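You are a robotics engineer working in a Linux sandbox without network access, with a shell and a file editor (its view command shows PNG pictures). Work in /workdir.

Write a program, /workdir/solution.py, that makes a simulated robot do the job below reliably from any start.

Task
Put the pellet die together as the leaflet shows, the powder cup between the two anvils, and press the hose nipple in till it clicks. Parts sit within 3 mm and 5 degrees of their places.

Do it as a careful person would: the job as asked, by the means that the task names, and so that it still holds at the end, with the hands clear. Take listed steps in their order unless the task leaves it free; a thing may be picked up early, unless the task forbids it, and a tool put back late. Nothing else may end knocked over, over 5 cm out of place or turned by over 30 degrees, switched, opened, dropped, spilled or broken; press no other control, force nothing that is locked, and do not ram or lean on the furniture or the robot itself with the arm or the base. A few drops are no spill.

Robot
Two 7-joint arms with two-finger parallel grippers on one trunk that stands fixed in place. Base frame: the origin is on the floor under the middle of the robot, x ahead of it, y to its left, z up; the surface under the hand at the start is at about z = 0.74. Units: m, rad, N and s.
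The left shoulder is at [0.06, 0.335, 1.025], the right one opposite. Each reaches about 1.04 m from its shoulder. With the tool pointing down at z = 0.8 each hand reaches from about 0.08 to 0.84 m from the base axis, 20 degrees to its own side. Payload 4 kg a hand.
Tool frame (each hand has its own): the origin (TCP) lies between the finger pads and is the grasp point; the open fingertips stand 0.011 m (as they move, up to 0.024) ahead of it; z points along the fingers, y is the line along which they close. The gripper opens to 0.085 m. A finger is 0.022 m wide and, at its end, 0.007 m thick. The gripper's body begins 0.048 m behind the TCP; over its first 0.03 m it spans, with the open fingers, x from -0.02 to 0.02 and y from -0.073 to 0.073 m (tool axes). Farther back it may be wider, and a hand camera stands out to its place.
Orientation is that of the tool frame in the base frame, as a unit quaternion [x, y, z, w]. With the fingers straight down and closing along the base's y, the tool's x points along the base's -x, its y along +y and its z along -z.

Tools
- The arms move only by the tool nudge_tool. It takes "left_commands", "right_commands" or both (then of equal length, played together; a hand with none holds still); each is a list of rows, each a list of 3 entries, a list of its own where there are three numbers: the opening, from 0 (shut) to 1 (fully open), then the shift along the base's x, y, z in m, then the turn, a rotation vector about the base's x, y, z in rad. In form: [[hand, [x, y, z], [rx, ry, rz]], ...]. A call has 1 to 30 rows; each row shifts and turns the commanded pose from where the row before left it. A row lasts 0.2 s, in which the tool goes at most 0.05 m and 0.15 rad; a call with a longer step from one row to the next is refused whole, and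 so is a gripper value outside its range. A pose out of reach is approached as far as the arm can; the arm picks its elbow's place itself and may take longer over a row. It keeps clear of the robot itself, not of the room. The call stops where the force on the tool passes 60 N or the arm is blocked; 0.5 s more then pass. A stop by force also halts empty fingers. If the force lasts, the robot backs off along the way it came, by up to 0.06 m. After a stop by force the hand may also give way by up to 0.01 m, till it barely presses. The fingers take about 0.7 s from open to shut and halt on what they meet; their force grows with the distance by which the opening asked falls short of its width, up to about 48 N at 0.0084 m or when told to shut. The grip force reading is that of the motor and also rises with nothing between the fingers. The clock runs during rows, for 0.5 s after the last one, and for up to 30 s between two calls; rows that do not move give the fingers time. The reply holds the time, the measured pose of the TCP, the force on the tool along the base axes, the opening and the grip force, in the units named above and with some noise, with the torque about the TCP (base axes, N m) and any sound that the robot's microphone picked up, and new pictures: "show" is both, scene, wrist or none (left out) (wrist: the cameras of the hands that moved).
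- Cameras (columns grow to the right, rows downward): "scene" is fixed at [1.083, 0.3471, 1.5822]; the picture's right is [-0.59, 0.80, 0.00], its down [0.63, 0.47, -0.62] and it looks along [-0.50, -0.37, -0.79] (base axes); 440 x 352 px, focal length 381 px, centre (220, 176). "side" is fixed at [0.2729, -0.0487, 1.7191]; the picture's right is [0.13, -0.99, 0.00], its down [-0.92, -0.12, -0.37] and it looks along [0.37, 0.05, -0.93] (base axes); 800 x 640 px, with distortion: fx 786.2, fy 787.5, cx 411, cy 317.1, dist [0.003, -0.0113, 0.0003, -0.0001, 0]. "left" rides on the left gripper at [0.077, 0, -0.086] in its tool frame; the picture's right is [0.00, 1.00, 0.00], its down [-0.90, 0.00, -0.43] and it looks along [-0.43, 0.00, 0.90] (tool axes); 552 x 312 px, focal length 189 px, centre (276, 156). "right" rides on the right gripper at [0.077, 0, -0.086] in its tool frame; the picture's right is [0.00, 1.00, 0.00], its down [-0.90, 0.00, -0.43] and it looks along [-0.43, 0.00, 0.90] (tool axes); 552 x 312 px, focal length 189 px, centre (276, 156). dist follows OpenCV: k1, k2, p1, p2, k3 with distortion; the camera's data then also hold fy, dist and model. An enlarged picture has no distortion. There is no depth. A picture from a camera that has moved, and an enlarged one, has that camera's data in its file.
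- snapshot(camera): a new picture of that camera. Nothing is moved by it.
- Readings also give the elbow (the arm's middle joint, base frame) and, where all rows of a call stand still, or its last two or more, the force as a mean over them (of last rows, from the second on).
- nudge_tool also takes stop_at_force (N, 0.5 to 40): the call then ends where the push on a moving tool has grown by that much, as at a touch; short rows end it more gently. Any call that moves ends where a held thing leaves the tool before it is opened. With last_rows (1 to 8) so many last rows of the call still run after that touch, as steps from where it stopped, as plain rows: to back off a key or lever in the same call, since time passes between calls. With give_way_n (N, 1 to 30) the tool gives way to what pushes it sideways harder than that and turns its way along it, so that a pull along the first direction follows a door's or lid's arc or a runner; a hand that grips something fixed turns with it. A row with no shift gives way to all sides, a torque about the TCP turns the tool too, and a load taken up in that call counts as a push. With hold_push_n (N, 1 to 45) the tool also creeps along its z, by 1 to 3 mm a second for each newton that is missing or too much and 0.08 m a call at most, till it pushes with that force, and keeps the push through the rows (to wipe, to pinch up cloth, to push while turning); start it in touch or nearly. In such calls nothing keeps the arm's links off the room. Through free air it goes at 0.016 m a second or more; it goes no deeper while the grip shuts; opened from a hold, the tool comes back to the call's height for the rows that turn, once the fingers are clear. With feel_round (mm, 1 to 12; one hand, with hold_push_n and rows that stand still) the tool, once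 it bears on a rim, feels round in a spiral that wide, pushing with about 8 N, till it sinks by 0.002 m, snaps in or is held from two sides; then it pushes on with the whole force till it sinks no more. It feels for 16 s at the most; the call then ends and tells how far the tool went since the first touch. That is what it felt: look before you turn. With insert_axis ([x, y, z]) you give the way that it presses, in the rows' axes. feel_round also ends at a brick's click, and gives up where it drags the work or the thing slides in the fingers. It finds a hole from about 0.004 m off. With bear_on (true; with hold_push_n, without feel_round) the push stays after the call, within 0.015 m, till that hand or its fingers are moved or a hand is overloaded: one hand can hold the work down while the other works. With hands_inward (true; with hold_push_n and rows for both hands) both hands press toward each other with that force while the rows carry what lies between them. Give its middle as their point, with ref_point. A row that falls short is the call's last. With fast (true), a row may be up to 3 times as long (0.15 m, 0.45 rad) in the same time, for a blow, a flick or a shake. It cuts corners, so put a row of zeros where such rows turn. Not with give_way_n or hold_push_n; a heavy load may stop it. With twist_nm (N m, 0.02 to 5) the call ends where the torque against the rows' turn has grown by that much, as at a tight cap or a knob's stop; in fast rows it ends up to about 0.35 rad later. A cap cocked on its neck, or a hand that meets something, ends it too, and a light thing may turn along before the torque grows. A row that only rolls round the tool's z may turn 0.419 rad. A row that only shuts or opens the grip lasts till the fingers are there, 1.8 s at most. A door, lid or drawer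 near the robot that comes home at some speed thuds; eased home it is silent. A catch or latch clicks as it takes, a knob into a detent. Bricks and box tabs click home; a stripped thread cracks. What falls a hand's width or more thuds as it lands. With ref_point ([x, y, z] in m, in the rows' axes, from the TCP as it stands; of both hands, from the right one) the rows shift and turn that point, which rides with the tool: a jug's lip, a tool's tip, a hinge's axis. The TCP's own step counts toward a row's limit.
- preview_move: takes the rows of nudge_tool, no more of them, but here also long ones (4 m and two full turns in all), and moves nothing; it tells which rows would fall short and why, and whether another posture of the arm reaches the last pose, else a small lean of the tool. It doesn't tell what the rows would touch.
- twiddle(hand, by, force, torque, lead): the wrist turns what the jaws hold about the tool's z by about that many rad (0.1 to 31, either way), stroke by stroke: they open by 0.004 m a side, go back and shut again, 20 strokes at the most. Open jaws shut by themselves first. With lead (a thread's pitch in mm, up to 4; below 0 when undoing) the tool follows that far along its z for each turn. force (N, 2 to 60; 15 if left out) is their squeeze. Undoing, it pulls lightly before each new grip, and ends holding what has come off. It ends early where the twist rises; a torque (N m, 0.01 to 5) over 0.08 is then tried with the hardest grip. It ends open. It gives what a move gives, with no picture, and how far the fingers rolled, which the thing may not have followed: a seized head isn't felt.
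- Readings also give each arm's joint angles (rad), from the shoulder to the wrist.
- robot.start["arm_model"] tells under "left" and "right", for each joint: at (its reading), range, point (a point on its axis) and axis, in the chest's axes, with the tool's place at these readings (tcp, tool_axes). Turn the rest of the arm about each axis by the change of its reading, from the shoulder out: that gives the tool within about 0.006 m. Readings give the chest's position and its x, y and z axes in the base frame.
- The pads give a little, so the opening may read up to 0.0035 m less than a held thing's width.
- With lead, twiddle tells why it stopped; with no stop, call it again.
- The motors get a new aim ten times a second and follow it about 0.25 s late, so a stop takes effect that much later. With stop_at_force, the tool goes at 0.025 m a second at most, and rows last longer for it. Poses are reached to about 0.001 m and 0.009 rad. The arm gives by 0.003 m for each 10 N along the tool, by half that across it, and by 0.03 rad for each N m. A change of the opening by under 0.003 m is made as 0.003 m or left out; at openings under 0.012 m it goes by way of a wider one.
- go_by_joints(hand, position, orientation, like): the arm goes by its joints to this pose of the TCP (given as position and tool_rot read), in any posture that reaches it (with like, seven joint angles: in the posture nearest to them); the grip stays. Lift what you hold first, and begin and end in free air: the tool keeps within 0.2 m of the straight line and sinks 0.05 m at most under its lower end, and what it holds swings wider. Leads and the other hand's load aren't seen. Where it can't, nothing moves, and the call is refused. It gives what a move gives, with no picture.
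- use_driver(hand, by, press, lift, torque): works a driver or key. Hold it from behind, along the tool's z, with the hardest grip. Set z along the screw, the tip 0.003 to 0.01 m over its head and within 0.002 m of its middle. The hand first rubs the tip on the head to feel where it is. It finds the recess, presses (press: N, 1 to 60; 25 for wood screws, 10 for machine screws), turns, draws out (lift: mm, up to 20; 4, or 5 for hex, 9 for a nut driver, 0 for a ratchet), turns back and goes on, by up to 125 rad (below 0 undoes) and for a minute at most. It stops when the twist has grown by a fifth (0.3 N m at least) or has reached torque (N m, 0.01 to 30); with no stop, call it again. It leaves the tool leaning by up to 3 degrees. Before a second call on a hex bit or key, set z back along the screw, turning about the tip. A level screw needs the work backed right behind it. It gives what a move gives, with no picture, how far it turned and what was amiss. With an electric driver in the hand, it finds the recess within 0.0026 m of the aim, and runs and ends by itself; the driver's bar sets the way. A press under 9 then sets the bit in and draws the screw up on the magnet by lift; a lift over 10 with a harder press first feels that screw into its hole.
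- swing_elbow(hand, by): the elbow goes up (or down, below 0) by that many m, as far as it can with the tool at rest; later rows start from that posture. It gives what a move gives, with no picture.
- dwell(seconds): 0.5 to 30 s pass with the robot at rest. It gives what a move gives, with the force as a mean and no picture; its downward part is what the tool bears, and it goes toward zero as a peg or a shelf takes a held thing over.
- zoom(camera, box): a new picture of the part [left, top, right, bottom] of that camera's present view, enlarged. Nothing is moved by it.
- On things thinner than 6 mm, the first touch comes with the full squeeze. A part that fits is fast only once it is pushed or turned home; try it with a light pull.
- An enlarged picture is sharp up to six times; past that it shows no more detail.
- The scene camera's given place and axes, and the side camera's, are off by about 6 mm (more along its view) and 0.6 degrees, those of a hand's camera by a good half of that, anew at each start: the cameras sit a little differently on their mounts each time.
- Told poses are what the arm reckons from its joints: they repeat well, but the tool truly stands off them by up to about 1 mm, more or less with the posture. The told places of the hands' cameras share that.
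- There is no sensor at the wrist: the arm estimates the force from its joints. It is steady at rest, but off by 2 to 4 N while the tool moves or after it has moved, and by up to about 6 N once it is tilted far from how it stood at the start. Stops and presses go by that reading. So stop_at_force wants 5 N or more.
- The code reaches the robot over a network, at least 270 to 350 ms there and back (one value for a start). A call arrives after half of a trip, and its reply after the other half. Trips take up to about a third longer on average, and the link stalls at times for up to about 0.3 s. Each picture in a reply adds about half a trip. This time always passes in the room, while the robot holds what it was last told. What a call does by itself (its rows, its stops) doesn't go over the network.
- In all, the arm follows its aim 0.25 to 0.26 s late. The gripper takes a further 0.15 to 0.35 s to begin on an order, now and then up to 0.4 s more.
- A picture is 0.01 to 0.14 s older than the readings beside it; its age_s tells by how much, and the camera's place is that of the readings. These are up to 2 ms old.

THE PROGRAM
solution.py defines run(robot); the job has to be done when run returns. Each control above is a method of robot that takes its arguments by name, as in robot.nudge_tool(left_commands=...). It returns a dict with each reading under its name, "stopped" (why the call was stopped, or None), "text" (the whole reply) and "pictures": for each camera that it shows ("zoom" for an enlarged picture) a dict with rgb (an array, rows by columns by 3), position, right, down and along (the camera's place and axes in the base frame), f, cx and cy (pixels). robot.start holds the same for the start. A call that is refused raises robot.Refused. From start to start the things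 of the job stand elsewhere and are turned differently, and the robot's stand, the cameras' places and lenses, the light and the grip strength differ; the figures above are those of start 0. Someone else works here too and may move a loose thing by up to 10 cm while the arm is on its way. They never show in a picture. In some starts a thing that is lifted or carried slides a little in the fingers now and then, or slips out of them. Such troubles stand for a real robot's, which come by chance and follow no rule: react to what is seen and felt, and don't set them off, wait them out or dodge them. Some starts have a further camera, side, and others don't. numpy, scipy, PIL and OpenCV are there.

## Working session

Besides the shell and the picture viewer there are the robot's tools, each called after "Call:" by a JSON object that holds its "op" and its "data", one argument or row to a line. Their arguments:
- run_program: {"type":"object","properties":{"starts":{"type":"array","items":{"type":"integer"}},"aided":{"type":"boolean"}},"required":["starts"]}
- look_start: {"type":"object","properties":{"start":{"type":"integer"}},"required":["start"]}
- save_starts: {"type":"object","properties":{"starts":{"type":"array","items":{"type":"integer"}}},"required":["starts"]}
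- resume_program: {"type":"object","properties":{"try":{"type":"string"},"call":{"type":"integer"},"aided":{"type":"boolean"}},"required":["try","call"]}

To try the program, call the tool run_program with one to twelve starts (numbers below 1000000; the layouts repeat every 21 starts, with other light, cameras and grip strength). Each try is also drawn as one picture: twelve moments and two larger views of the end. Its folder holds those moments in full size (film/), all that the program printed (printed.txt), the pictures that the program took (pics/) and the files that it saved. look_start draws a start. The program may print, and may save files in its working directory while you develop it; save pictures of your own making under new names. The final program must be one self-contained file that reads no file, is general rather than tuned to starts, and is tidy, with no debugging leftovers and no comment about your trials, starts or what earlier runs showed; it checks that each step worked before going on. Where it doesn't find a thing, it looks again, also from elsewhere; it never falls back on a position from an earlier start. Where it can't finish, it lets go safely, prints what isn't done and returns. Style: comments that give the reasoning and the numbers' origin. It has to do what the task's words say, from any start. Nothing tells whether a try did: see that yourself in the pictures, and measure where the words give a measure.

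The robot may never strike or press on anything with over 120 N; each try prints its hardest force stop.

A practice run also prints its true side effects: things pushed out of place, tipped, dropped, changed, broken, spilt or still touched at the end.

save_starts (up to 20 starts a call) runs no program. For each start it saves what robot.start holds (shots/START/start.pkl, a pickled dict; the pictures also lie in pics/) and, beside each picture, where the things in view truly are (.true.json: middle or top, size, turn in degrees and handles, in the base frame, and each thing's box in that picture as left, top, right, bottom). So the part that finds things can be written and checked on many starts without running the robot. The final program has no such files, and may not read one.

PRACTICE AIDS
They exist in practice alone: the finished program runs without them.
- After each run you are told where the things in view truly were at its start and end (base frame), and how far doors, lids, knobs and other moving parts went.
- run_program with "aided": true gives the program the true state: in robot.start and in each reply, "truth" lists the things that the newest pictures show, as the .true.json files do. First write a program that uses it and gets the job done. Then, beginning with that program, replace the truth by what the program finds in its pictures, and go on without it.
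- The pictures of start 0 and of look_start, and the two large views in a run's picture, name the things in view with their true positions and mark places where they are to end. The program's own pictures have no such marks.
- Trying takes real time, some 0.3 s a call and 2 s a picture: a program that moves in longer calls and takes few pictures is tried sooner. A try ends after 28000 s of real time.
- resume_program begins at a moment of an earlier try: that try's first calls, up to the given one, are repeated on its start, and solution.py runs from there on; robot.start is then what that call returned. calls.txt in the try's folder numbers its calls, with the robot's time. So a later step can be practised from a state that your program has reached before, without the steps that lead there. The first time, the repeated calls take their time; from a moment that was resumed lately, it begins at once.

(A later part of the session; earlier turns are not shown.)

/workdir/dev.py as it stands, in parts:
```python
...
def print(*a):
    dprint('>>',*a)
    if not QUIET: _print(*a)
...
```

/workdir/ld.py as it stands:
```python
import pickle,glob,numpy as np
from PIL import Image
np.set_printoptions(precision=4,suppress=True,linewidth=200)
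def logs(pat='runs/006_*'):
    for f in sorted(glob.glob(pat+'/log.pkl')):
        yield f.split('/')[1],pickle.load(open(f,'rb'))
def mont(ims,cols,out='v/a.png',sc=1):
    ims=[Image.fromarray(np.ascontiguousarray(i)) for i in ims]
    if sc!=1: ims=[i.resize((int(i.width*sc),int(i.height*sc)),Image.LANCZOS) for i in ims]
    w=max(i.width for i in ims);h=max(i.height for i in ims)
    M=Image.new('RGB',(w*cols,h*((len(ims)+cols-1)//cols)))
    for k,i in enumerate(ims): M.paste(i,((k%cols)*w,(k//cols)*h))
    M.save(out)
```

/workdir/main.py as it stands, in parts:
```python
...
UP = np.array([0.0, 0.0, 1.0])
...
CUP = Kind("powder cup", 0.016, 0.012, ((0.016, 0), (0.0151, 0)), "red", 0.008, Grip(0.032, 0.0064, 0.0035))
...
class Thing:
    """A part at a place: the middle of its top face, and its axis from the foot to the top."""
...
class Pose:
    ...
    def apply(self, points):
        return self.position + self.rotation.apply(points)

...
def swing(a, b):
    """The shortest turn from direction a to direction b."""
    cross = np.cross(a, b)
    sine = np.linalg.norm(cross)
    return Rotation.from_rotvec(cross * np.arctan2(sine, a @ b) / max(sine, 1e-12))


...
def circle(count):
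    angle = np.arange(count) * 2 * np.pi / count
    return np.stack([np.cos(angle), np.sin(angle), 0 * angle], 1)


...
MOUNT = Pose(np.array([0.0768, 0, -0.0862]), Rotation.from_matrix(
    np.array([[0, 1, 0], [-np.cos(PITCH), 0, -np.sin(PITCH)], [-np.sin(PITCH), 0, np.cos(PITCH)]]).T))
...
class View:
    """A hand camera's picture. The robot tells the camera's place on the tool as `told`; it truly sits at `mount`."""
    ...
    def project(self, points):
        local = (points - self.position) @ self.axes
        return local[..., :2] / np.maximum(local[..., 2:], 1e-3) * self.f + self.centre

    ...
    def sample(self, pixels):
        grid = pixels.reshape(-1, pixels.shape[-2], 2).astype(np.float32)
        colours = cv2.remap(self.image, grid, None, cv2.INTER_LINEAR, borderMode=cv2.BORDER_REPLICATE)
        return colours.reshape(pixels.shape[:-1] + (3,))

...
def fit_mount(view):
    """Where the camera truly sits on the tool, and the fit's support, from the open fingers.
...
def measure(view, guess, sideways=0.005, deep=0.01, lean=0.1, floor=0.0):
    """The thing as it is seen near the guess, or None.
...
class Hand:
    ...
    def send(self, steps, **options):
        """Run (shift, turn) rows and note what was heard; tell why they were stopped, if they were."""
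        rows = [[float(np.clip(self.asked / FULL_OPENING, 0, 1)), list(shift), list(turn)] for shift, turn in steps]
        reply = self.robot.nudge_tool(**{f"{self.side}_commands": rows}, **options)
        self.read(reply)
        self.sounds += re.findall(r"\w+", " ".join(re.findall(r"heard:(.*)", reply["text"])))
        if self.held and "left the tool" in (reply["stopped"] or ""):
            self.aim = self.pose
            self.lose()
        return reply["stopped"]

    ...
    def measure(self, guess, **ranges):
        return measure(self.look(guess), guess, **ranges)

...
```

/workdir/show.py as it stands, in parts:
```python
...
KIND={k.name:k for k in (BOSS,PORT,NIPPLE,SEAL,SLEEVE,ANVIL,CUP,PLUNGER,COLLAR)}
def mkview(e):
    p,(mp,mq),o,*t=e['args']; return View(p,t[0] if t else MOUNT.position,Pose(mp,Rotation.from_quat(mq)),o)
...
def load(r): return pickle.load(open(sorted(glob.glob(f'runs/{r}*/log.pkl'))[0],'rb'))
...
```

View /workdir/v/a.png

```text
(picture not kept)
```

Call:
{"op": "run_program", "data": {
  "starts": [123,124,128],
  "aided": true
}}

```text
start 123: the program ran to its end; ended at 989 s after 642 calls; force stops 0; side effects: none; picture: runs/038_start123/film.png
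truly, at the start (base frame, m): die base middle [0.683, 0.065, 0.758], turned -100.0 degrees; base seal middle [0.641, 0.3, 0.756], turned -91.0 degrees; die sleeve middle [0.681, 0.204, 0.769], turned -89.0 degrees; sealing collar middle [0.725, 0.493, 0.745], turned -60.0 degrees; die anvil middle [0.655, -0.108, 0.753], turned -90.0 degrees; die anvil middle [0.715, -0.185, 0.753], turned -90.0 degrees; garnet powder cup middle [0.636, -0.197, 0.752], turned 77.0 degrees; die plunger middle [0.856, -0.239, 0.765], turned -36.0 degrees; hose nipple middle [0.715, -0.11, 0.77], turned -90.0 degrees; sleeve board middle [0.694, 0.331, 0.747], turned -91.0 degrees; anvil board middle [0.71, -0.15, 0.75], turned -90.0 degrees
truly, at the end (base frame, m): die base middle [0.683, 0.065, 0.758], turned -100.0 degrees; base seal middle [0.684, 0.064, 0.764], turned -128.0 degrees; die sleeve middle [0.684, 0.065, 0.796], turned -102.0 degrees; sealing collar middle [0.811, 0.478, 0.745], turned -56.0 degrees; die anvil middle [0.683, 0.065, 0.783], turned -79.0 degrees; die anvil middle [0.684, 0.065, 0.809], turned -74.0 degrees; garnet powder cup middle [0.684, 0.065, 0.796], turned 101.0 degrees; die plunger middle [0.684, 0.065, 0.841], turned -10.0 degrees; hose nipple middle [0.675, 0.015, 0.773], turned -80.0 degrees; sleeve board middle [0.692, 0.329, 0.747], turned -91.0 degrees; anvil board middle [0.71, -0.15, 0.75], turned -90.0 degrees
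Trying again: the die sleeve has slipped out of the fingers.
  lies [('sleeve', [0.687, 0.211, 0.769], 0)]
Trying again: the sealing collar is no longer where it was.
Trying again: the sealing collar does not go home.
Trying again: the sealing collar does not go home.
Trying again: the sealing collar does not go home.
Trying again: the sealing collar does not go home.
Trying again: the sealing collar does not go home.
Trying again: the sealing collar does not go home.
Trying again: the sealing collar does not go home.
Trying again: the sealing collar does not go home.
Trying again: the sealing collar does not go home.
Trying again: the sealing collar does not go home.
Trying again: the sealing collar does not go home.
Trying again: the sealing collar does not go home.
Trying again: the sealing collar does not go home.
Not finished: the sealing collar could not be fitted. Still to be fitted: sealing collar.

start 124: the program ran to its end; ended at 339 s after 219 calls; force stops 0; side effects: none; picture: runs/038_start124/film.png
truly, at the start (base frame, m): die base middle [0.686, -0.006, 0.758], turned -97.0 degrees; base seal middle [0.656, 0.221, 0.756], turned -72.0 degrees; die sleeve middle [0.554, 0.025, 0.769], turned -112.0 degrees; sealing collar middle [0.705, 0.122, 0.745], turned 89.0 degrees; die anvil middle [0.616, -0.208, 0.753], turned 53.0 degrees; die anvil middle [0.696, -0.287, 0.753], turned -81.0 degrees; garnet powder cup middle [0.631, -0.285, 0.752], turned 41.0 degrees; die plunger middle [0.78, -0.009, 0.765], turned 158.0 degrees; hose nipple middle [0.685, -0.213, 0.77], turned -81.0 degrees; sleeve board middle [0.695, 0.267, 0.747], turned -72.0 degrees; anvil board middle [0.686, -0.253, 0.75], turned -81.0 degrees
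truly, at the end (base frame, m): die base middle [0.686, -0.006, 0.758], turned -97.0 degrees; base seal middle [0.686, -0.006, 0.764], turned -103.0 degrees; die sleeve middle [0.686, -0.006, 0.796], turned -108.0 degrees; sealing collar middle [0.686, -0.005, 0.83], turned 78.0 degrees; die anvil middle [0.686, -0.006, 0.809], turned 64.0 degrees; die anvil middle [0.686, -0.006, 0.783], turned -60.0 degrees; garnet powder cup middle [0.686, -0.006, 0.796], turned 64.0 degrees; die plunger middle [0.686, -0.005, 0.841], turned 161.0 degrees; hose nipple middle [0.68, -0.056, 0.773], turned -68.0 degrees; sleeve board middle [0.695, 0.267, 0.747], turned -72.0 degrees; anvil board middle [0.686, -0.253, 0.75], turned -81.0 degrees

start 128: the program ran to its end; ended at 335 s after 216 calls; force stops 0; side effects: none; picture: runs/038_start128/film.png
truly, at the start (base frame, m): die base middle [0.727, 0.058, 0.758], turned -81.0 degrees; base seal middle [0.709, 0.309, 0.756], turned -93.0 degrees; die sleeve middle [0.691, 0.189, 0.769], turned 179.0 degrees; sealing collar middle [0.618, 0.22, 0.745], turned -90.0 degrees; die anvil middle [0.727, -0.101, 0.753], turned 60.0 degrees; die anvil middle [0.77, -0.188, 0.753], turned -91.0 degrees; garnet powder cup middle [0.703, -0.187, 0.752], turned -91.0 degrees; die plunger middle [0.556, -0.034, 0.765], turned -121.0 degrees; hose nipple middle [0.771, -0.113, 0.77], turned -91.0 degrees; anvil board middle [0.765, -0.153, 0.75], turned -91.0 degrees
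truly, at the end (base frame, m): die base middle [0.727, 0.058, 0.758], turned -81.0 degrees; base seal middle [0.727, 0.058, 0.764], turned -126.0 degrees; die sleeve middle [0.727, 0.058, 0.796], turned 169.0 degrees; sealing collar middle [0.727, 0.057, 0.83], turned -99.0 degrees; die anvil middle [0.727, 0.058, 0.783], turned 69.0 degrees; die anvil middle [0.727, 0.058, 0.809], turned -75.0 degrees; garnet powder cup middle [0.727, 0.058, 0.796], turned -78.0 degrees; die plunger middle [0.727, 0.058, 0.841], turned -112.0 degrees; hose nipple middle [0.735, 0.009, 0.773], turned -82.0 degrees; sleeve board middle [0.76, 0.337, 0.747], turned -93.0 degrees; anvil board middle [0.765, -0.153, 0.75], turned -91.0 degrees
Trying again: the die plunger is no longer where it was.
  lies [('plunger', [0.551, 0.047, 0.765], 0)]
```

```bash
cd /workdir && cp main.py solution.py && ./lg 038_start123 | grep -n -E "collar|>>" | sed -n 1,40p
```

```text
8:#11 MEAS examine collar ok sup 0.86 top [0.7262 0.4945 0.7498] d [ 2.   4.7 -6.2] lean 0.4 err [ 1.2  1.5 -0.2] tt 0
103:>> Trying again: the die sleeve has slipped out of the fingers.
111:>>   lies [('sleeve' [0.687 0.211 0.769] 0)]
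236:PLAN sealing collar left [13. 16.]  
238:#229 MEAS aim_at collar ok sup 0.92 top [0.7252 0.4938 0.7497] d [-1.  -0.6 -0. ] lean 1.4 err [ 0.1  1.  -0.3] tt 0
240:#231 MEAS aim_at collar NO sup 0.03 top [0.7316 0.4929 0.7481] d [ 6.4 -1.  -1.6] lean 14.7 err [-79.9  16.1  -1.7] tt 0
241:>> Trying again: the sealing collar is no longer where it was.
243:#233 MEAS inspect collar ok sup 1.00 top [0.6835 0.065  0.8473] d [-0.3 -0.2 12.5] lean 0.1 err [-127.5 -413.    97.3] tt 0
245:#235 MEAS inspect collar NO sup 0.43 top [0.6813 0.0655 0.8642] d [-2.5  0.2 -5.6] lean 20.3 err [-129.  -414.1  114.5] tt 0
246:#236 MEAS inspect collar ok sup 1.00 top [0.6838 0.0652 0.8485] d [  0.   -0.  -21.3] lean 3.5 err [-127.5 -412.7   98.5] tt 0
249:#238 MEAS press collar ok sup 1.00 top [0.6838 0.065  0.8457] d [ 0.  -0.3 -2.9] lean 2.6 err [-127.4 -413.1   95.7] tt 0
257:#246 MEAS inspect collar ok sup 1.00 top [0.6836 0.0649 0.8474] d [-0.2 -0.3 12.6] lean 0.7 err [-127.3 -413.1   97.4] tt 0
259:#248 MEAS inspect collar NO sup 0.46 top [0.6839 0.063  0.8626] d [ 0.1 -2.2 -7.2] lean 19.1 err [-125.8 -414.1  112.8] tt 0
260:#249 MEAS inspect collar ok sup 1.00 top [0.6838 0.065  0.8487] d [  0.   -0.3 -21.1] lean 3.6 err [-127.5 -413.1   98.8] tt 0
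263:#251 MEAS press collar ok sup 1.00 top [0.6839 0.0649 0.8458] d [ 0.1 -0.1 -3. ] lean 2.4 err [-127.4 -413.1   95.8] tt 0
272:#260 MEAS inspect collar ok sup 1.00 top [0.6837 0.0651 0.8475] d [-0.  -0.2 12.7] lean 0.6 err [-127.3 -412.9   97.5] tt 0
274:#262 MEAS inspect collar NO sup 0.45 top [0.6838 0.0632 0.8613] d [ 0.1 -2.1 -8.5] lean 18.1 err [-125.8 -414.   111.6] tt 0
275:#263 MEAS inspect collar ok sup 1.00 top [0.6839 0.0651 0.8487] d [  0.1  -0.2 -21.1] lean 3.5 err [-127.4 -412.9   98.7] tt 0
276:>> Trying again: the sealing collar does not go home.
278:#265 MEAS inspect collar ok sup 1.00 top [0.6835 0.0651 0.8472] d [-0.2 -0.1 12.4] lean 0.3 err [-127.5 -412.8   97.2] tt 0
280:#267 MEAS inspect collar NO sup 0.45 top [0.6844 0.063  0.8639] d [ 0.6 -2.3 -5.9] lean 20.2 err [-128.4 -414.9  114.2] tt 0
281:#268 MEAS inspect collar ok sup 1.00 top [0.6837 0.065  0.8487] d [ -0.1  -0.2 -21.1] lean 3.5 err [-127.6 -413.    98.7] tt 0
284:#270 MEAS press collar ok sup 1.00 top [0.6838 0.0651 0.8458] d [ 0.1  0.1 -2.9] lean 3.0 err [-127.5 -412.9   95.8] tt 0
294:#280 MEAS inspect collar ok sup 1.00 top [0.6836 0.065  0.8476] d [-0.1 -0.3 12.8] lean 0.5 err [-127.3 -413.    97.6] tt 0
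296:#282 MEAS inspect collar NO sup 0.44 top [0.6829 0.0631 0.8638] d [-0.9 -2.1 -6. ] lean 19.7 err [-126.5 -414.9  114.1] tt 0
297:#283 MEAS inspect collar ok sup 1.00 top [0.684  0.065  0.8486] d [  0.2  -0.2 -21.2] lean 3.7 err [-127.3 -412.9   98.6] tt 0
300:#285 MEAS press collar ok sup 1.00 top [0.6837 0.065  0.8455] d [-0.3 -0.  -3.1] lean 2.4 err [-127.5 -413.    95.5] tt 0
308:#293 MEAS inspect collar ok sup 1.00 top [0.6837 0.0648 0.8475] d [-0.  -0.4 12.7] lean 0.1 err [-127.3 -413.2   97.5] tt 0
310:#295 MEAS inspect collar NO sup 0.44 top [0.6825 0.0638 0.8628] d [-1.2 -1.5 -7. ] lean 19.1 err [-129.  -412.7  113.1] tt 0
311:#296 MEAS inspect collar ok sup 1.00 top [0.684  0.0651 0.8489] d [  0.2  -0.2 -20.9] lean 3.1 err [-127.3 -413.    98.9] tt 0
312:>> Trying again: the sealing collar does not go home.
314:#298 MEAS inspect collar ok sup 1.00 top [0.6837 0.0648 0.8474] d [-0.  -0.5 12.6] lean 0.4 err [-127.3 -413.2   97.4] tt 0
316:#300 MEAS inspect collar NO sup 0.46 top [0.6839 0.063  0.8635] d [ 0.2 -2.3 -6.3] lean 19.7 err [-125.7 -414.   113.8] tt 0
317:#301 MEAS inspect collar ok sup 1.00 top [0.6837 0.0651 0.8489] d [ -0.   -0.2 -20.9] lean 3.1 err [-127.4 -413.1   98.9] tt 0
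320:#303 MEAS press collar ok sup 1.00 top [0.6836 0.065  0.8454] d [-0.2 -0.1 -3.5] lean 2.2 err [-127.6 -413.1   95.4] tt 0
327:#310 MEAS inspect collar ok sup 1.00 top [0.6836 0.0648 0.8474] d [-0.2 -0.4 12.6] lean 0.3 err [-127.4 -413.2   97.4] tt 0
329:#312 MEAS inspect collar NO sup 0.43 top [0.6842 0.0627 0.8646] d [ 0.4 -2.5 -5.2] lean 20.0 err [-125.4 -414.3  114.9] tt 0
330:#313 MEAS inspect collar ok sup 1.00 top [0.6841 0.065  0.8488] d [  0.3  -0.3 -21. ] lean 3.7 err [-127.2 -413.1   98.8] tt 0
333:#315 MEAS press collar ok sup 1.00 top [0.6839 0.0651 0.8456] d [-0.2  0.1 -3.2] lean 2.5 err [-127.3 -412.9   95.6] tt 0
340:#322 MEAS inspect collar ok sup 1.00 top [0.6836 0.0651 0.8474] d [-0.2 -0.1 12.6] lean 0.3 err [-127.5 -412.9   97.4] tt 0
```

```bash
cd /workdir && ls runs/037_start124/pics | grep png | tr '\n' ' '; echo; sed -n '145,215p' runs/037_start124/calls.txt | tr '\n' ';'; echo; ls runs/037_start128/pics | grep png | tr '\n' ' '; echo; cat runs/037_start128/calls.txt | tr '\n' ';' | sed 's/nudge_tool/n/g; s/zoom/z/g; s/ s / /g'
```

```text
000_left.png 000_right.png 000_scene.png 000_side.png 003_zoom.png 006_zoom.png 008_zoom.png 010_zoom.png 012_zoom.png 013_zoom.png 015_zoom.png 016_zoom.png 017_zoom.png 019_zoom.png 020_zoom.png 021_zoom.png 022_zoom.png 026_zoom.png 027_zoom.png 028_zoom.png 029_zoom.png 030_zoom.png 031_zoom.png 034_zoom.png 037_zoom.png 042_zoom.png 044_zoom.png 045_zoom.png 048_zoom.png 057_zoom.png 059_zoom.png 068_zoom.png 072_zoom.png 075_zoom.png 080_zoom.png 082_zoom.png 083_zoom.png 086_zoom.png 092_zoom.png 094_zoom.png 098_zoom.png 113_zoom.png 117_zoom.png 119_zoom.png 124_zoom.png 126_zoom.png 127_zoom.png 130_zoom.png 139_zoom.png 142_zoom.png 145_zoom.png 149_zoom.png 152_zoom.png 153_zoom.png 155_zoom.png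 163_zoom.png 164_zoom.png 166_zoom.png 168_zoom.png 173_zoom.png 175_zoom.png 176_zoom.png 178_zoom.png 185_zoom.png 186_zoom.png 188_zoom.png 190_zoom.png 202_zoom.png 203_zoom.png 205_zoom.png 207_zoom.png 218_zoom.png 219_zoom.png 221_zoom.png 222_zoom.png 225_zoom.png 226_zoom.png 228_zoom.png 230_zoom.png 238_zoom.png 239_zoom.png 241_zoom.png 243_zoom.png 248_zoom.png 250_zoom.png 251_zoom.png 253_zoom.png 261_zoom.png 262_zoom.png 264_zoom.png 266_zoom.png 270_zoom.png 273_zoom.png 274_zoom.png 276_zoom.png 283_zoom.png 284_zoom.png 288_zoom.png 290_zoom.png 294_zoom.png 296_zoom.png 297_zoom.png 299_zoom.png 305_zoom.png 
145 224.7 s zoom;146 225.3 s zoom;147 227.2 s nudge_tool;148 227.5 s zoom;149 229.9 s nudge_tool;150 231.5 s nudge_tool;151 232.8 s nudge_tool;152 234.4 s nudge_tool;153 236.2 s nudge_tool;154 236.6 s zoom;155 237.7 s zoom;156 239.0 s nudge_tool;157 239.3 s zoom;158 243.4 s nudge_tool;159 243.8 s zoom;160 245.5 s nudge_tool;161 246.6 s nudge_tool;162 247.7 s nudge_tool;163 248.7 s nudge_tool;164 250.6 s nudge_tool;165 253.5 s nudge_tool;166 255.3 s nudge_tool;167 256.4 s nudge_tool;168 257.8 s nudge_tool;169 258.2 s zoom;170 259.3 s zoom;171 260.8 s nudge_tool;172 261.1 s zoom;173 267.3 s nudge_tool;174 267.7 s zoom;175 269.6 s nudge_tool;176 270.7 s nudge_tool;177 271.7 s nudge_tool;178 272.8 s nudge_tool;179 274.6 s nudge_tool;180 277.5 s nudge_tool;181 279.3 s nudge_tool;182 280.6 s nudge_tool;183 282.2 s nudge_tool;184 282.6 s zoom;185 283.7 s zoom;186 285.0 s nudge_tool;187 285.4 s zoom;188 287.0 s zoom;189 290.2 s nudge_tool;190 290.6 s zoom;191 291.8 s zoom;192 293.1 s nudge_tool;193 293.4 s zoom;194 296.1 s nudge_tool;195 296.5 s zoom;196 299.1 s nudge_tool;197 300.9 s nudge_tool;198 302.9 s nudge_tool;199 305.8 s nudge_tool;200 307.6 s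 nudge_tool;201 309.2 s nudge_tool;202 309.5 s zoom;203 310.1 s zoom;204 313.9 s nudge_tool;205 314.3 s zoom;206 316.4 s nudge_tool;207 316.8 s zoom;208 319.0 s nudge_tool;209 321.0 s nudge_tool;210 322.4 s nudge_tool;211 322.8 s zoom;212 325.9 s nudge_tool;213 326.3 s zoom;214 326.8 s zoom;215 328.7 s nudge_tool;
000_left.png 000_right.png 000_scene.png 000_side.png 003_zoom.png 006_zoom.png 008_zoom.png 009_zoom.png 010_zoom.png 011_zoom.png 012_zoom.png 013_zoom.png 015_zoom.png 016_zoom.png 020_zoom.png 021_zoom.png 022_zoom.png 023_zoom.png 024_zoom.png 027_zoom.png 029_zoom.png 034_zoom.png 037_zoom.png 038_zoom.png 040_zoom.png 048_zoom.png 052_zoom.png 062_zoom.png 065_zoom.png 067_zoom.png 072_zoom.png 075_zoom.png 076_zoom.png 078_zoom.png 087_zoom.png 089_zoom.png 091_zoom.png 106_zoom.png 108_zoom.png 121_zoom.png 123_zoom.png 125_zoom.png 130_zoom.png 132_zoom.png 133_zoom.png 135_zoom.png 145_zoom.png 148_zoom.png 151_zoom.png 155_zoom.png 157_zoom.png 159_zoom.png 161_zoom.png 168_zoom.png 169_zoom.png 171_zoom.png 173_zoom.png 178_zoom.png 180_zoom.png 181_zoom.png 183_zoom.png 189_zoom.png 190_zoom.png 192_zoom.png 194_zoom.png 198_zoom.png 201_zoom.png 202_zoom.png 204_zoom.png 211_zoom.png 212_zoom.png 216_zoom.png 218_zoom.png 222_zoom.png 225_zoom.png 226_zoom.png 228_zoom.png 233_zoom.png 234_zoom.png 236_zoom.png 239_zoom.png 243_zoom.png 245_zoom.png 246_zoom.png 248_zoom.png 255_zoom.png 
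1 10.1 go_by_joints;2 10.4 z;3 20.5 go_by_joints;4 20.9 z;5 22.3 n;6 22.6 z;7 23.2 z;8 23.8 z;9 24.4 z;10 25.1 z;11 26.4 z;12 27.1 z;13 27.7 z;14 30.6 n;15 31.6 n;16 31.9 z;17 32.4 z;18 33.1 z;19 33.8 z;20 34.3 z;21 37.3 n;22 37.6 z;23 39.4 n;24 39.8 z;25 43.3 n;26 45.0 n;27 46.4 n;28 46.8 z;29 49.4 n;30 49.7 z;31 50.3 z;32 52.4 n;33 52.7 z;34 53.9 n;35 56.5 n;36 57.9 n;37 59.6 n;38 61.8 n;39 62.2 z;40 66.5 n;41 70.2 n;42 70.5 z;43 72.3 n;44 74.2 n;45 77.1 n;46 80.0 n;47 81.9 n;48 83.3 n;49 85.5 n;50 85.8 z;51 89.1 n;52 89.4 z;53 92.4 n;54 92.7 z;55 94.7 n;56 96.2 n;57 97.6 n;58 98.0 z;59 101.2 n;60 101.6 z;61 102.1 z;62 104.1 n;63 104.5 z;64 105.7 n;65 106.9 n;66 107.9 n;67 109.3 n;68 110.9 n;69 113.2 n;70 113.5 z;71 114.7 n;72 115.1 z;73 117.8 n;74 118.2 z;75 120.6 n;76 121.7 n;77 122.7 n;78 123.7 n;79 125.6 n;80 128.6 n;81 131.4 n;82 134.2 n;83 136.3 n;84 137.8 n;85 139.6 n;86 139.9 z;87 142.9 n;88 143.3 z;89 145.7 n;90 147.7 n;91 150.6 n;92 153.6 n;93 156.4 n;94 158.4 n;95 160.1 n;96 161.6 n;97 163.9 n;98 164.2 z;99 166.6 n;100 166.9 z;101 169.4 n;102 169.7 z;103 173.2 n;104 174.8 n;105 176.2 n;106 176.6 z;107 179.1 n;108 179.4 z;109 179.9 z;110 182.0 n;111 182.3 z;112 183.6 n;113 184.7 n;114 185.7 n;115 188.3 n;116 189.7 n;117 191.5 n;118 193.5 n;119 193.9 z;120 197.5 n;121 201.5 n;122 201.9 z;123 204.0 n;124 204.3 z;125 206.4 n;126 208.7 n;127 210.9 n;128 211.2 z;129 214.7 n;130 215.0 z;131 215.6 z;132 217.4 n;133 217.7 z;134 219.0 n;135 221.3 n;136 223.3 n;137 225.0 n;138 226.7 n;139 227.1 z;140 227.7 z;141 230.8 n;142 231.1 z;143 233.4 n;144 233.7 z;145 235.8 n;146 237.4 n;147 239.6 n;148 240.0 z;149 243.4 n;150 243.8 z;151 244.3 z;152 246.0 n;153 246.3 z;154 248.7 n;155 250.4 n;156 252.1 n;157 253.8 n;158 254.1 z;159 254.7 z;160 257.6 n;161 257.9 z;162 260.3 n;163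 260.7 z;164 262.7 n;165 264.7 n;166 266.1 n;167 266.5 z;168 269.7 n;169 270.1 z;170 270.6 z;171 272.3 n;172 272.7 z;173 273.9 n;174 275.0 n;175 277.2 n;176 278.6 n;177 280.3 n;178 281.5 n;179 281.8 z;180 282.4 z;181 286.8 n;182 290.8 n;183 291.1 z;184 294.0 n;185 294.3 z;186 297.8 n;187 299.4 n;188 300.9 n;189 301.3 z;190 304.1 n;191 304.5 z;192 305.0 z;193 307.0 n;194 307.3 z;195 309.8 n;196 311.3 n;197 313.0 n;198 315.0 n;199 315.4 z;200 315.9 z;201 318.6 n;202 318.9 z;203 321.9 n;204 322.2 z;205 324.5 n;206 326.7 n;207 328.9 n;208 329.4 z;209 332.4 n;210 332.8 z;211 333.3 z;212 334.9 n;213 335.2 z;214 336.4 n;215 341.0 n;216 342.4 n;217 344.8 n;218 346.6 n;219 347.0 z;220 350.6 n;
```

```bash
cd /workdir && python - <<'E'
from ld import *
import cv2
ims=[]
for n in (178,185,188,190,202,205,207,218,221,225,230,238):
    im=np.array(Image.open(f'runs/037_start124/pics/{n}_zoom.png').convert('RGB'))
    cv2.putText(im,str(n),(4,20),0,.7,(255,0,255),2); ims.append(im)
mont(ims,3,'v/a.png',0.8)
E
```

```text
(no output)
```

View /workdir/v/a.png

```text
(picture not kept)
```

```bash
cd /workdir && nproc && cat > icol.py <<'E'
# colour shares of every logged inspection
import sys,collections
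from show import *
from multiprocessing import Pool
def one(f):
    out=[]
    for e in pickle.load(open(f,'rb')):
        if e.get('tag')=='meas' and e.get('who') in('inspect','press','aim_at','insert') and e['ok']:
            if e['args'][0] is None: continue
            try: v=mkview(e)
            except Exception: continue
            k=KIND.get(e['kind'])
            if k is None: continue
            th=Thing(k,e['res'][0],e['res'][1],e['res'][2])
            if th.fallen: continue
            face = th.top - k.rings[0][1] * th.axis + k.face * swing(UP, th.axis).apply(circle(24))
            r,g,b=c=np.median(v.sample(v.project(face)[None])[0],axis=0)
            sh={"red": r-g, "brass": g-b, "blue": 0.7*(b-r), "grey": 0.17*(c.max()+30)}
            tr=[t for t in (e['truth'] or []) if k.name in t['name']]
            err=min([np.linalg.norm(np.array(t['centre'])-th.middle) for t in tr],default=-1)
            m=sh.get(k.colour,1)/max(v for n,v in sh.items() if n!=k.colour)
            out.append((f.split('/')[1],e['call'],e['who'],k.name,round(th.support,2),round(err*1e3,1),c.round().tolist(),round(float(m),2)))
    return out
if __name__=='__main__':
    fs=sorted(glob.glob('runs/02[0-9]_*/log.pkl')+glob.glob('runs/03*/log.pkl'))
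    with Pool(4) as p: R=sum(p.map(one,fs),[])
    pickle.dump(R,open('icol.pkl','wb'))
    print(len(fs),len(R))
    for who in 'inspect','press','aim_at','insert':
        for n in KIND:
            S=[r for r in R if r[2]==who and r[3]==n and 0<=r[5]<6]
            if S:
                S.sort(key=lambda r:r[-1]); print(who,n,len(S),[r[-1] for r in S[:6]],S[0][:2],S[0][6])
E
timeout 550 python icol.py
```

```text
2
122 4143
inspect die base 23 [1.8, 1.91, 2.06, 2.75, 3.11, 3.24] ('027_start4', 346) [88.0, 97.0, 107.0]
inspect hose nipple 212 [1.92, 1.97, 2.17, 2.19, 2.21, 2.22] ('020_start56', 49) [153.0, 113.0, 34.0]
inspect base seal 332 [1.64, 1.73, 2.01, 2.01, 2.03, 2.05] ('029_start89', 92) [51.0, 42.0, 35.0]
inspect die sleeve 89 [1.64, 1.99, 2.11, 2.12, 2.28, 2.31] ('029_start89', 124) [176.0, 155.0, 138.0]
inspect die anvil 246 [1.22, 1.25, 1.26, 1.3, 1.32, 1.32] ('036_start115', 145) [23.0, 30.0, 37.0]
inspect powder cup 110 [-0.49, -0.38, -0.3, -0.26, -0.23, -0.1] ('038_start123', 207) [60.0, 69.0, 80.0]
inspect die plunger 68 [1.95, 1.96, 2.04, 2.23, 2.33, 2.37] ('036_start115', 207) [96.0, 107.0, 114.0]
inspect sealing collar 68 [2.29, 2.35, 2.44, 2.55, 2.56, 2.58] ('023_start80', 226) [118.0, 60.0, 58.0]
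press hose nipple 108 [1.96, 2.1, 2.2, 2.28, 2.35, 2.38] ('020_start56', 40) [167.0, 123.0, 38.0]
press base seal 115 [2.0, 2.06, 2.08, 2.13, 2.13, 2.17] ('036_start115', 97) [43.0, 49.0, 53.0]
press die anvil 13 [1.62, 1.67, 1.69, 1.78, 1.82, 2.05] ('035_start101', 235) [29.0, 34.0, 40.0]
press powder cup 5 [1.95, 1.95, 1.96, 2.19, 2.19] ('035_start97', 154) [158.0, 96.0, 80.0]
press sealing collar 1 [2.81] ('033_start97', 324) [197.0, 89.0, 80.0]
aim_at hose nipple 250 [1.45, 1.55, 1.62, 1.62, 1.67, 1.74] ('020_start56', 23) [118.0, 80.0, 23.0]
aim_at base seal 375 [1.71, 1.74, 1.75, 1.77, 1.84, 1.85] ('029_start89', 57) [33.0, 27.0, 22.0]
aim_at die sleeve 231 [1.64, 1.85, 1.87, 1.91, 1.94, 1.95] ('029_start89', 108) [77.0, 66.0, 56.0]
aim_at die anvil 402 [1.21, 1.21, 1.25, 1.25, 1.26, 1.28] ('033_start102', 362) [50.0, 59.0, 70.0]
aim_at powder cup 204 [1.65, 1.7, 1.74, 1.75, 1.76, 1.77] ('036_start115', 148) [154.0, 102.0, 94.0]
aim_at die plunger 179 [1.81, 1.95, 2.01, 2.17, 2.18, 2.21] ('036_start115', 192) [85.0, 96.0, 103.0]
aim_at sealing collar 167 [2.81, 2.91, 2.91, 2.95, 2.96, 2.96] ('036_start115', 210) [152.0, 65.0, 64.0]
insert die base 190 [1.55, 1.59, 1.98, 2.02, 2.17, 2.2] ('029_start89', 82) [182.0, 159.0, 142.0]
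insert die sleeve 284 [1.95, 1.95, 1.98, 1.98, 1.98, 1.99] ('033_start102', 329) [127.0, 138.0, 149.0]
insert die plunger 67 [1.96, 2.02, 2.28, 2.44, 2.48, 2.51] ('036_start115', 219) [98.0, 109.0, 116.0]
```

```bash
cd /workdir && cat > rp.py <<'E'
import json
from show import *
def pic(run,n):
    f=glob.glob(f'runs/{run}/pics/{n:03d}_zoom.png')[0]
    p=json.load(open(f[:-3]+'json')); p={k:np.array(v) if isinstance(v,list) else v for k,v in p.items()}
    p['rgb']=np.array(Image.open(f).convert('RGB')); return p
def mount(run,n):
    v=View(pic(run,n),MOUNT.position,MOUNT,0.0852); return fit_mount(v)
if __name__=='__main__':
    run='037_start124'
    ml,s1=mount(run,3); mr,s2=mount(run,6); print(s1,s2)
    for n,m in (188,mr),(190,mr),(205,mr),(207,ml),(221,ml),(222,ml),(228,ml),(230,ml):
        v=View(pic(run,n),MOUNT.position,m,0.05)
        for deep in 0.004,0.01:
            r=measure(v,Thing(CUP,np.array([0.686,-0.006,0.831]),UP),sideways=0.012,deep=deep)
            print(n,deep,v.tool.position,round(np.degrees(v.tool.heading)),r and (r.top,r.axis,round(r.lean),round(r.support,2)))
E
python rp.py; grep -h -E "MEAS (inspect|press) collar" runs/0[23]*/log.txt | awk '{print $5,$7, $0}' | grep -o -E "^(ok|NO) [0-9.]+|d \[[^]]*\]|err \[[^]]*\]" | paste - - - | sed 's/\[/ /g; s/\]/ /g' | awk '{print $1, ($6>6||$6<-6)?"far":"near", ($8*$8+$9*$9>100)?"absent":"present"}' | sort | uniq -c
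```

```text
1.0 1.0
188 0.004 [ 0.6441 -0.0275  0.8782] 28 (array([ 0.6846, -0.0065,  0.8313]), array([0.3587, 0.1922, 0.9134]), 24, np.float64(0.71))
188 0.01 [ 0.6441 -0.0275  0.8782] 28 (array([ 0.6862, -0.0057,  0.8407]), array([0.0532, 0.0295, 0.9981]), 3, np.float64(0.62))
190 0.004 [0.6344 0.0404 0.8851] -42 (array([ 0.6846, -0.0064,  0.8316]), array([0.3431, 0.1768, 0.9225]), 23, np.float64(0.79))
190 0.01 [0.6344 0.0404 0.8851] -42 (array([ 0.686 , -0.0057,  0.8403]), array([0.0468, 0.0011, 0.9989]), 3, np.float64(0.66))
205 0.004 [0.6357 0.0413 0.8909] -42 (array([ 0.6834, -0.0068,  0.8319]), array([-0.3342, -0.1743,  0.9262]), 22, np.float64(0.74))
205 0.01 [0.6357 0.0413 0.8909] -42 (array([ 0.686 , -0.0055,  0.8409]), array([0.0524, 0.0359, 0.998 ]), 4, np.float64(0.61))
207 0.004 [ 0.7029 -0.068   0.88  ] 108 (array([ 0.684 , -0.0017,  0.8299]), array([0.3336, 0.1955, 0.9222]), 23, np.float64(0.73))
207 0.01 [ 0.7029 -0.068   0.88  ] 108 (array([ 0.684 , -0.0017,  0.8299]), array([0.3336, 0.1955, 0.9222]), 23, np.float64(0.73))
221 0.004 [ 0.7051 -0.0679  0.8884] 108 None
221 0.01 [ 0.7051 -0.0679  0.8884] 108 (array([ 0.6857, -0.0008,  0.8378]), array([-0.1947, -0.0996,  0.9758]), 13, np.float64(0.59))
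222 0.004 [ 0.7051 -0.068   0.8884] 108 None
222 0.01 [ 0.7051 -0.068   0.8884] 108 (array([ 0.6857, -0.0008,  0.8377]), array([-0.1906, -0.0934,  0.9772]), 12, np.float64(0.59))
228 0.004 [ 0.7048 -0.0682  0.888 ] 108 None
228 0.01 [ 0.7048 -0.0682  0.888 ] 108 (array([ 0.6855, -0.0009,  0.8378]), array([-0.1964, -0.0899,  0.9764]), 12, np.float64(0.59))
230 0.004 [ 0.7032 -0.0702  0.8849] 108 (array([ 0.6841, -0.002 ,  0.83  ]), array([0.3502, 0.1634, 0.9223]), 23, np.float64(0.7))
230 0.01 [ 0.7032 -0.0702  0.8849] 108 (array([ 0.6854, -0.0013,  0.8367]), array([-0.1675, -0.0972,  0.9811]), 11, np.float64(0.55))
     30 NO far absent
     16 NO near absent
      1 NO near present
     99 ok far absent
     33 ok near absent
     69 ok near present
```

```bash
cd /workdir && cat scen6.py; for r in 035_start97 035_start101; do ./lg $r | grep -n -E "MEAS (inspect|press) (cup|anvil)|SQUARE|>>|hold_push" | sed -n 4,40p | cut -c1-210; echo; done
```

```text
_ins=Job.insert; _S={}
def _insert(job,step):
    k=[i for i,s in enumerate(STEPS) if s is step][0]
    if k in _S['drop']:
        _S['drop'].remove(k); rng=_S['rng']; h=job.hand; pp=job.placing_pose
        a=rng.uniform(0,6.28); tilt=Rotation.from_rotvec(np.radians(rng.uniform(10,18))*np.array([np.cos(a),np.sin(a),0]))
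        guide=job.seat(step.guide); _,h.heading=job.release_heading(h,step,h.tilt); job.look_over(guide); h.check_hold()
        seen=h.measure(guide,sideways=0.006,deep=0.006,lean=0.01)
        seat=Thing(step.kind,seen.top+step.kind.height*UP,UP); pose=pp(seat)
        pose=Pose(seen.top+tilt.apply(pose.position-seen.top),tilt*pose.rotation)
        job.travel(pose.shifted(0.012*UP)); h.lower(pose.shifted(-0.004*UP)); h.let_go(); job.peek(); h.rise(0.03)
        return
    _ins(job,step)
Job.insert=_insert
_run2=run
def run(robot):
    _S['rng']=rng=np.random.default_rng(round(robot.start['right_position'][0]*1e4))
    _S['drop']=[3,4,5,6]
    _run2(robot)
55:#53 t90.4 l n10 ask0.0 {'hold_push_n': 30 'give_way_n': 3} [0.6572 0.0181 0.8177] F [-0.4 0.4 29.1] o 0.0 g 41.2 
56:#54 t93.3 l n10 ask0.0 {'hold_push_n': 36 'give_way_n': 3} [0.6579 0.0189 0.8173] F [-0.8 1.3 35.2] o 0.0 g 42.0 
57:#55 t96.2 l n10 ask0.0 {'hold_push_n': 42 'give_way_n': 3} [0.6564 0.0181 0.8168] F [-0.9 -0.1 42.4] o 0.0 g 41.8 heard: snap
89:SQUARE left [6. 0.]
95:#86 t141.5 l n10 ask39.0 {'hold_push_n': 15 'give_way_n': 3} [0.6633 0.0686 0.7894] F [-1.5 -0.3 11.6] o 0.0396 g 1.9 
96:#87 t144.4 l n10 ask39.0 {'hold_push_n': 25 'give_way_n': 3} [0.6632 0.0684 0.7893] F [-1.4 -0.5 25.1] o 0.0404 g 4.4 
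97:#88 t147.3 l n10 ask39.0 {'hold_push_n': 30 'give_way_n': 3} [0.6633 0.0682 0.7892] F [-2.3 0.0 30.1] o 0.0408 g 6.1 
147:#130 MEAS inspect anvil ok sup 1.00 top [0.6623 0.0678 0.79  ] d [-0.5 -0.2  0. ] lean 2.4 err [-0.8 -1.5 -0. ] tt 0
168:#148 MEAS inspect cup NO sup 0.34 top [0.6612 0.0661 0.8165] d [-1.6 -1.9 14.6] lean 25.1 err [ -3.8  -4.5 -13.9] tt 12
170:#149 MEAS inspect anvil NO sup 0.15 top [0.6603 0.0633 0.7936] d [-2.6 -4.7  3.7] lean 0.0 err [-2.7 -5.7  3.6] tt 0
172:#151 MEAS inspect cup ok sup 1.00 top [0.6629 0.0672 0.8305] d [ 0.1 -0.8 -0.4] lean 11.8 err [-0.7 -0.8 -0.4] tt 12
174:SQUARE left [26.  0.]
176:#154 MEAS press cup ok sup 1.00 top [0.6636 0.0659 0.8308] d [ 0.7 -1.3  0.3] lean 12.1 err [-0. -2. -0.] tt 12
181:#159 t259.7 l n10 ask0.0 {'hold_push_n': 8 'give_way_n': 3} [0.6613 0.0706 0.8263] F [3.1 -3.3 1.2] o 0.0 g 41.6 
184:#162 MEAS inspect cup ok sup 0.94 top [0.6623 0.067  0.8026] d [-0.6 -1.   0.7] lean 2.6 err [-0.  -2.   0.6] tt 0
197:>> Trying again: the die anvil has slipped out of the fingers.
199:#174 MEAS inspect anvil ok sup 0.93 top [0.6619 0.0679 0.8032] d [ -0.9  -0.  -12.7] lean 2.7 err [-1.4 -1.1 13.3] tt 0
201:#175 MEAS inspect cup ok sup 0.96 top [0.6618 0.0679 0.8022] d [-1.  -0.1  0.2] lean 0.0 err [-0.2 -1.1  0.2] tt 0
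210:>>   lies [('anvil' [0.663 0.069 0.783] 0) ('anvil' [0.677 -0.093 0.753] 0)]
234:#205 MEAS inspect anvil ok sup 0.92 top [0.6626 0.0679 0.816 ] d [0.4 0.2 0.2] lean 3.0 err [-0.6 -1.4  0. ] tt 0

96:#87 t130.8 l n10 ask39.0 {'hold_push_n': 15 'give_way_n': 3} [0.6837 0.0677 0.7949] F [0.7 0.4 12.2] o 0.0403 g 2.0 
97:#88 t133.6 l n10 ask39.0 {'hold_push_n': 25 'give_way_n': 3} [0.6837 0.0662 0.7887] F [-1.0 0.0 23.1] o 0.0407 g 5.2 
98:#89 t136.5 l n10 ask39.0 {'hold_push_n': 30 'give_way_n': 3} [0.6843 0.0664 0.7879] F [-1.4 0.2 29.5] o 0.0414 g 7.9 
114:>> Trying again: the die sleeve has slipped out of the fingers.
139:>>   lies [('sleeve' [0.594 0.145 0.766] 90)]
206:#189 MEAS inspect anvil NO sup 0.19 top [0.6775 0.0659 0.7982] d [-6.  -2.6  9.3] lean 15.6 err [ -4.7  -1.6 -34.6] tt 15
210:#192 MEAS inspect anvil ok sup 0.90 top [0.6814 0.0697 0.831 ] d [-2.1  1.2 -1. ] lean 13.5 err [-1.2  0.9 -1.8] tt 15
211:SQUARE left [57.  0.]
213:#194 MEAS press anvil ok sup 0.81 top [0.6816 0.0691 0.8314] d [ 0.2 -0.6  0.4] lean 13.4 err [-1.   0.3 -1.4] tt 15
216:#197 t314.0 l n10 ask0.0 {'hold_push_n': 8 'give_way_n': 3} [0.687 0.0666 0.8578] F [-2.2 0.7 8.3] o 0.0 g 35.3 
220:#201 MEAS inspect anvil NO sup 0.24 top [0.6858 0.0631 0.7992] d [ 2.3 -5.3 10.2] lean 18.8 err [  1.1  -2.7 -33.5] tt 14
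224:#204 MEAS inspect anvil ok sup 0.83 top [0.6819 0.0689 0.8313] d [-1.6  0.5 -0.6] lean 12.9 err [-0.9 -0.1 -1.5] tt 14
225:SQUARE left [47.  0.]
227:#206 MEAS press anvil ok sup 0.79 top [0.6818 0.0691 0.8315] d [-0.1  0.1  0.2] lean 13.0 err [-1.   0.1 -1.3] tt 14
230:#209 t331.0 l n10 ask0.0 {'hold_push_n': 15 'give_way_n': 3} [0.6861 0.065 0.8578] F [-3.2 1.8 14.7] o 0.0 g 35.5 
234:#213 MEAS inspect anvil NO sup 0.16 top [0.684  0.0621 0.797 ] d [ 0.5 -6.4  8.1] lean 6.8 err [ -0.8  -5.8 -35.9] tt 15
238:#216 MEAS inspect anvil ok sup 0.83 top [0.6822 0.0693 0.8311] d [-1.3  0.8 -0.8] lean 13.2 err [-0.7  0.2 -1.7] tt 15
239:>> Trying again: the die anvil does not go home.
241:#218 MEAS inspect anvil NO sup 0.15 top [0.6841 0.0615 0.7982] d [ 0.6 -7.   9.2] lean 10.1 err [ -1.   -6.  -34.7] tt 15
245:#221 MEAS inspect anvil ok sup 0.81 top [0.6821 0.0692 0.8313] d [-1.4  0.7 -0.6] lean 13.0 err [-0.8  0.1 -1.5] tt 15
246:SQUARE left [37.  0.]
248:#223 MEAS press anvil ok sup 0.78 top [0.682  0.0693 0.8316] d [-0.1  0.1  0.3] lean 13.3 err [-0.9  0.1 -1.2] tt 15
251:#226 t350.9 l n10 ask0.0 {'hold_push_n': 8 'give_way_n': 3} [0.6866 0.0654 0.8584] F [0.1 0.7 8.0] o 0.0 g 35.7 
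255:#230 MEAS inspect anvil NO sup 0.20 top [0.6843 0.0632 0.7977] d [ 0.8 -5.3  8.8] lean 16.3 err [  0.6  -2.9 -35. ] tt 15
259:#233 MEAS inspect anvil ok sup 0.77 top [0.6823 0.0694 0.8314] d [-1.2  0.9 -0.5] lean 13.6 err [-0.7  0.1 -1.4] tt 15
260:SQUARE left [37.  0.]
262:#235 MEAS press anvil ok sup 0.74 top [0.6819 0.0692 0.8314] d [-0.3 -0.1 -0.1] lean 13.6 err [-1.  -0.  -1.4] tt 15
265:#238 t366.3 l n10 ask0.0 {'hold_push_n': 15 'give_way_n': 3} [0.6865 0.0646 0.8579] F [-1.1 1.9 14.6] o 0.0 g 28.0 
269:#242 MEAS inspect anvil ok sup 1.00 top [0.6838 0.0675 0.7888] d [ 0.3 -1.  -0.2] lean 1.0 err [-1.2 -0.7 -1.2] tt 0
290:#260 MEAS inspect cup ok sup 0.86 top [0.6838 0.0676 0.8015] d [ 0.3 -0.8  0.6] lean 3.0 err [ 0.1 -0.2 -0.5] tt 0
310:#277 MEAS inspect anvil ok sup 0.84 top [0.6837 0.0683 0.8149] d [ 0.2 -0.2 -0.1] lean 4.4 err [-0.  -0.2 -1.1] tt 0
```

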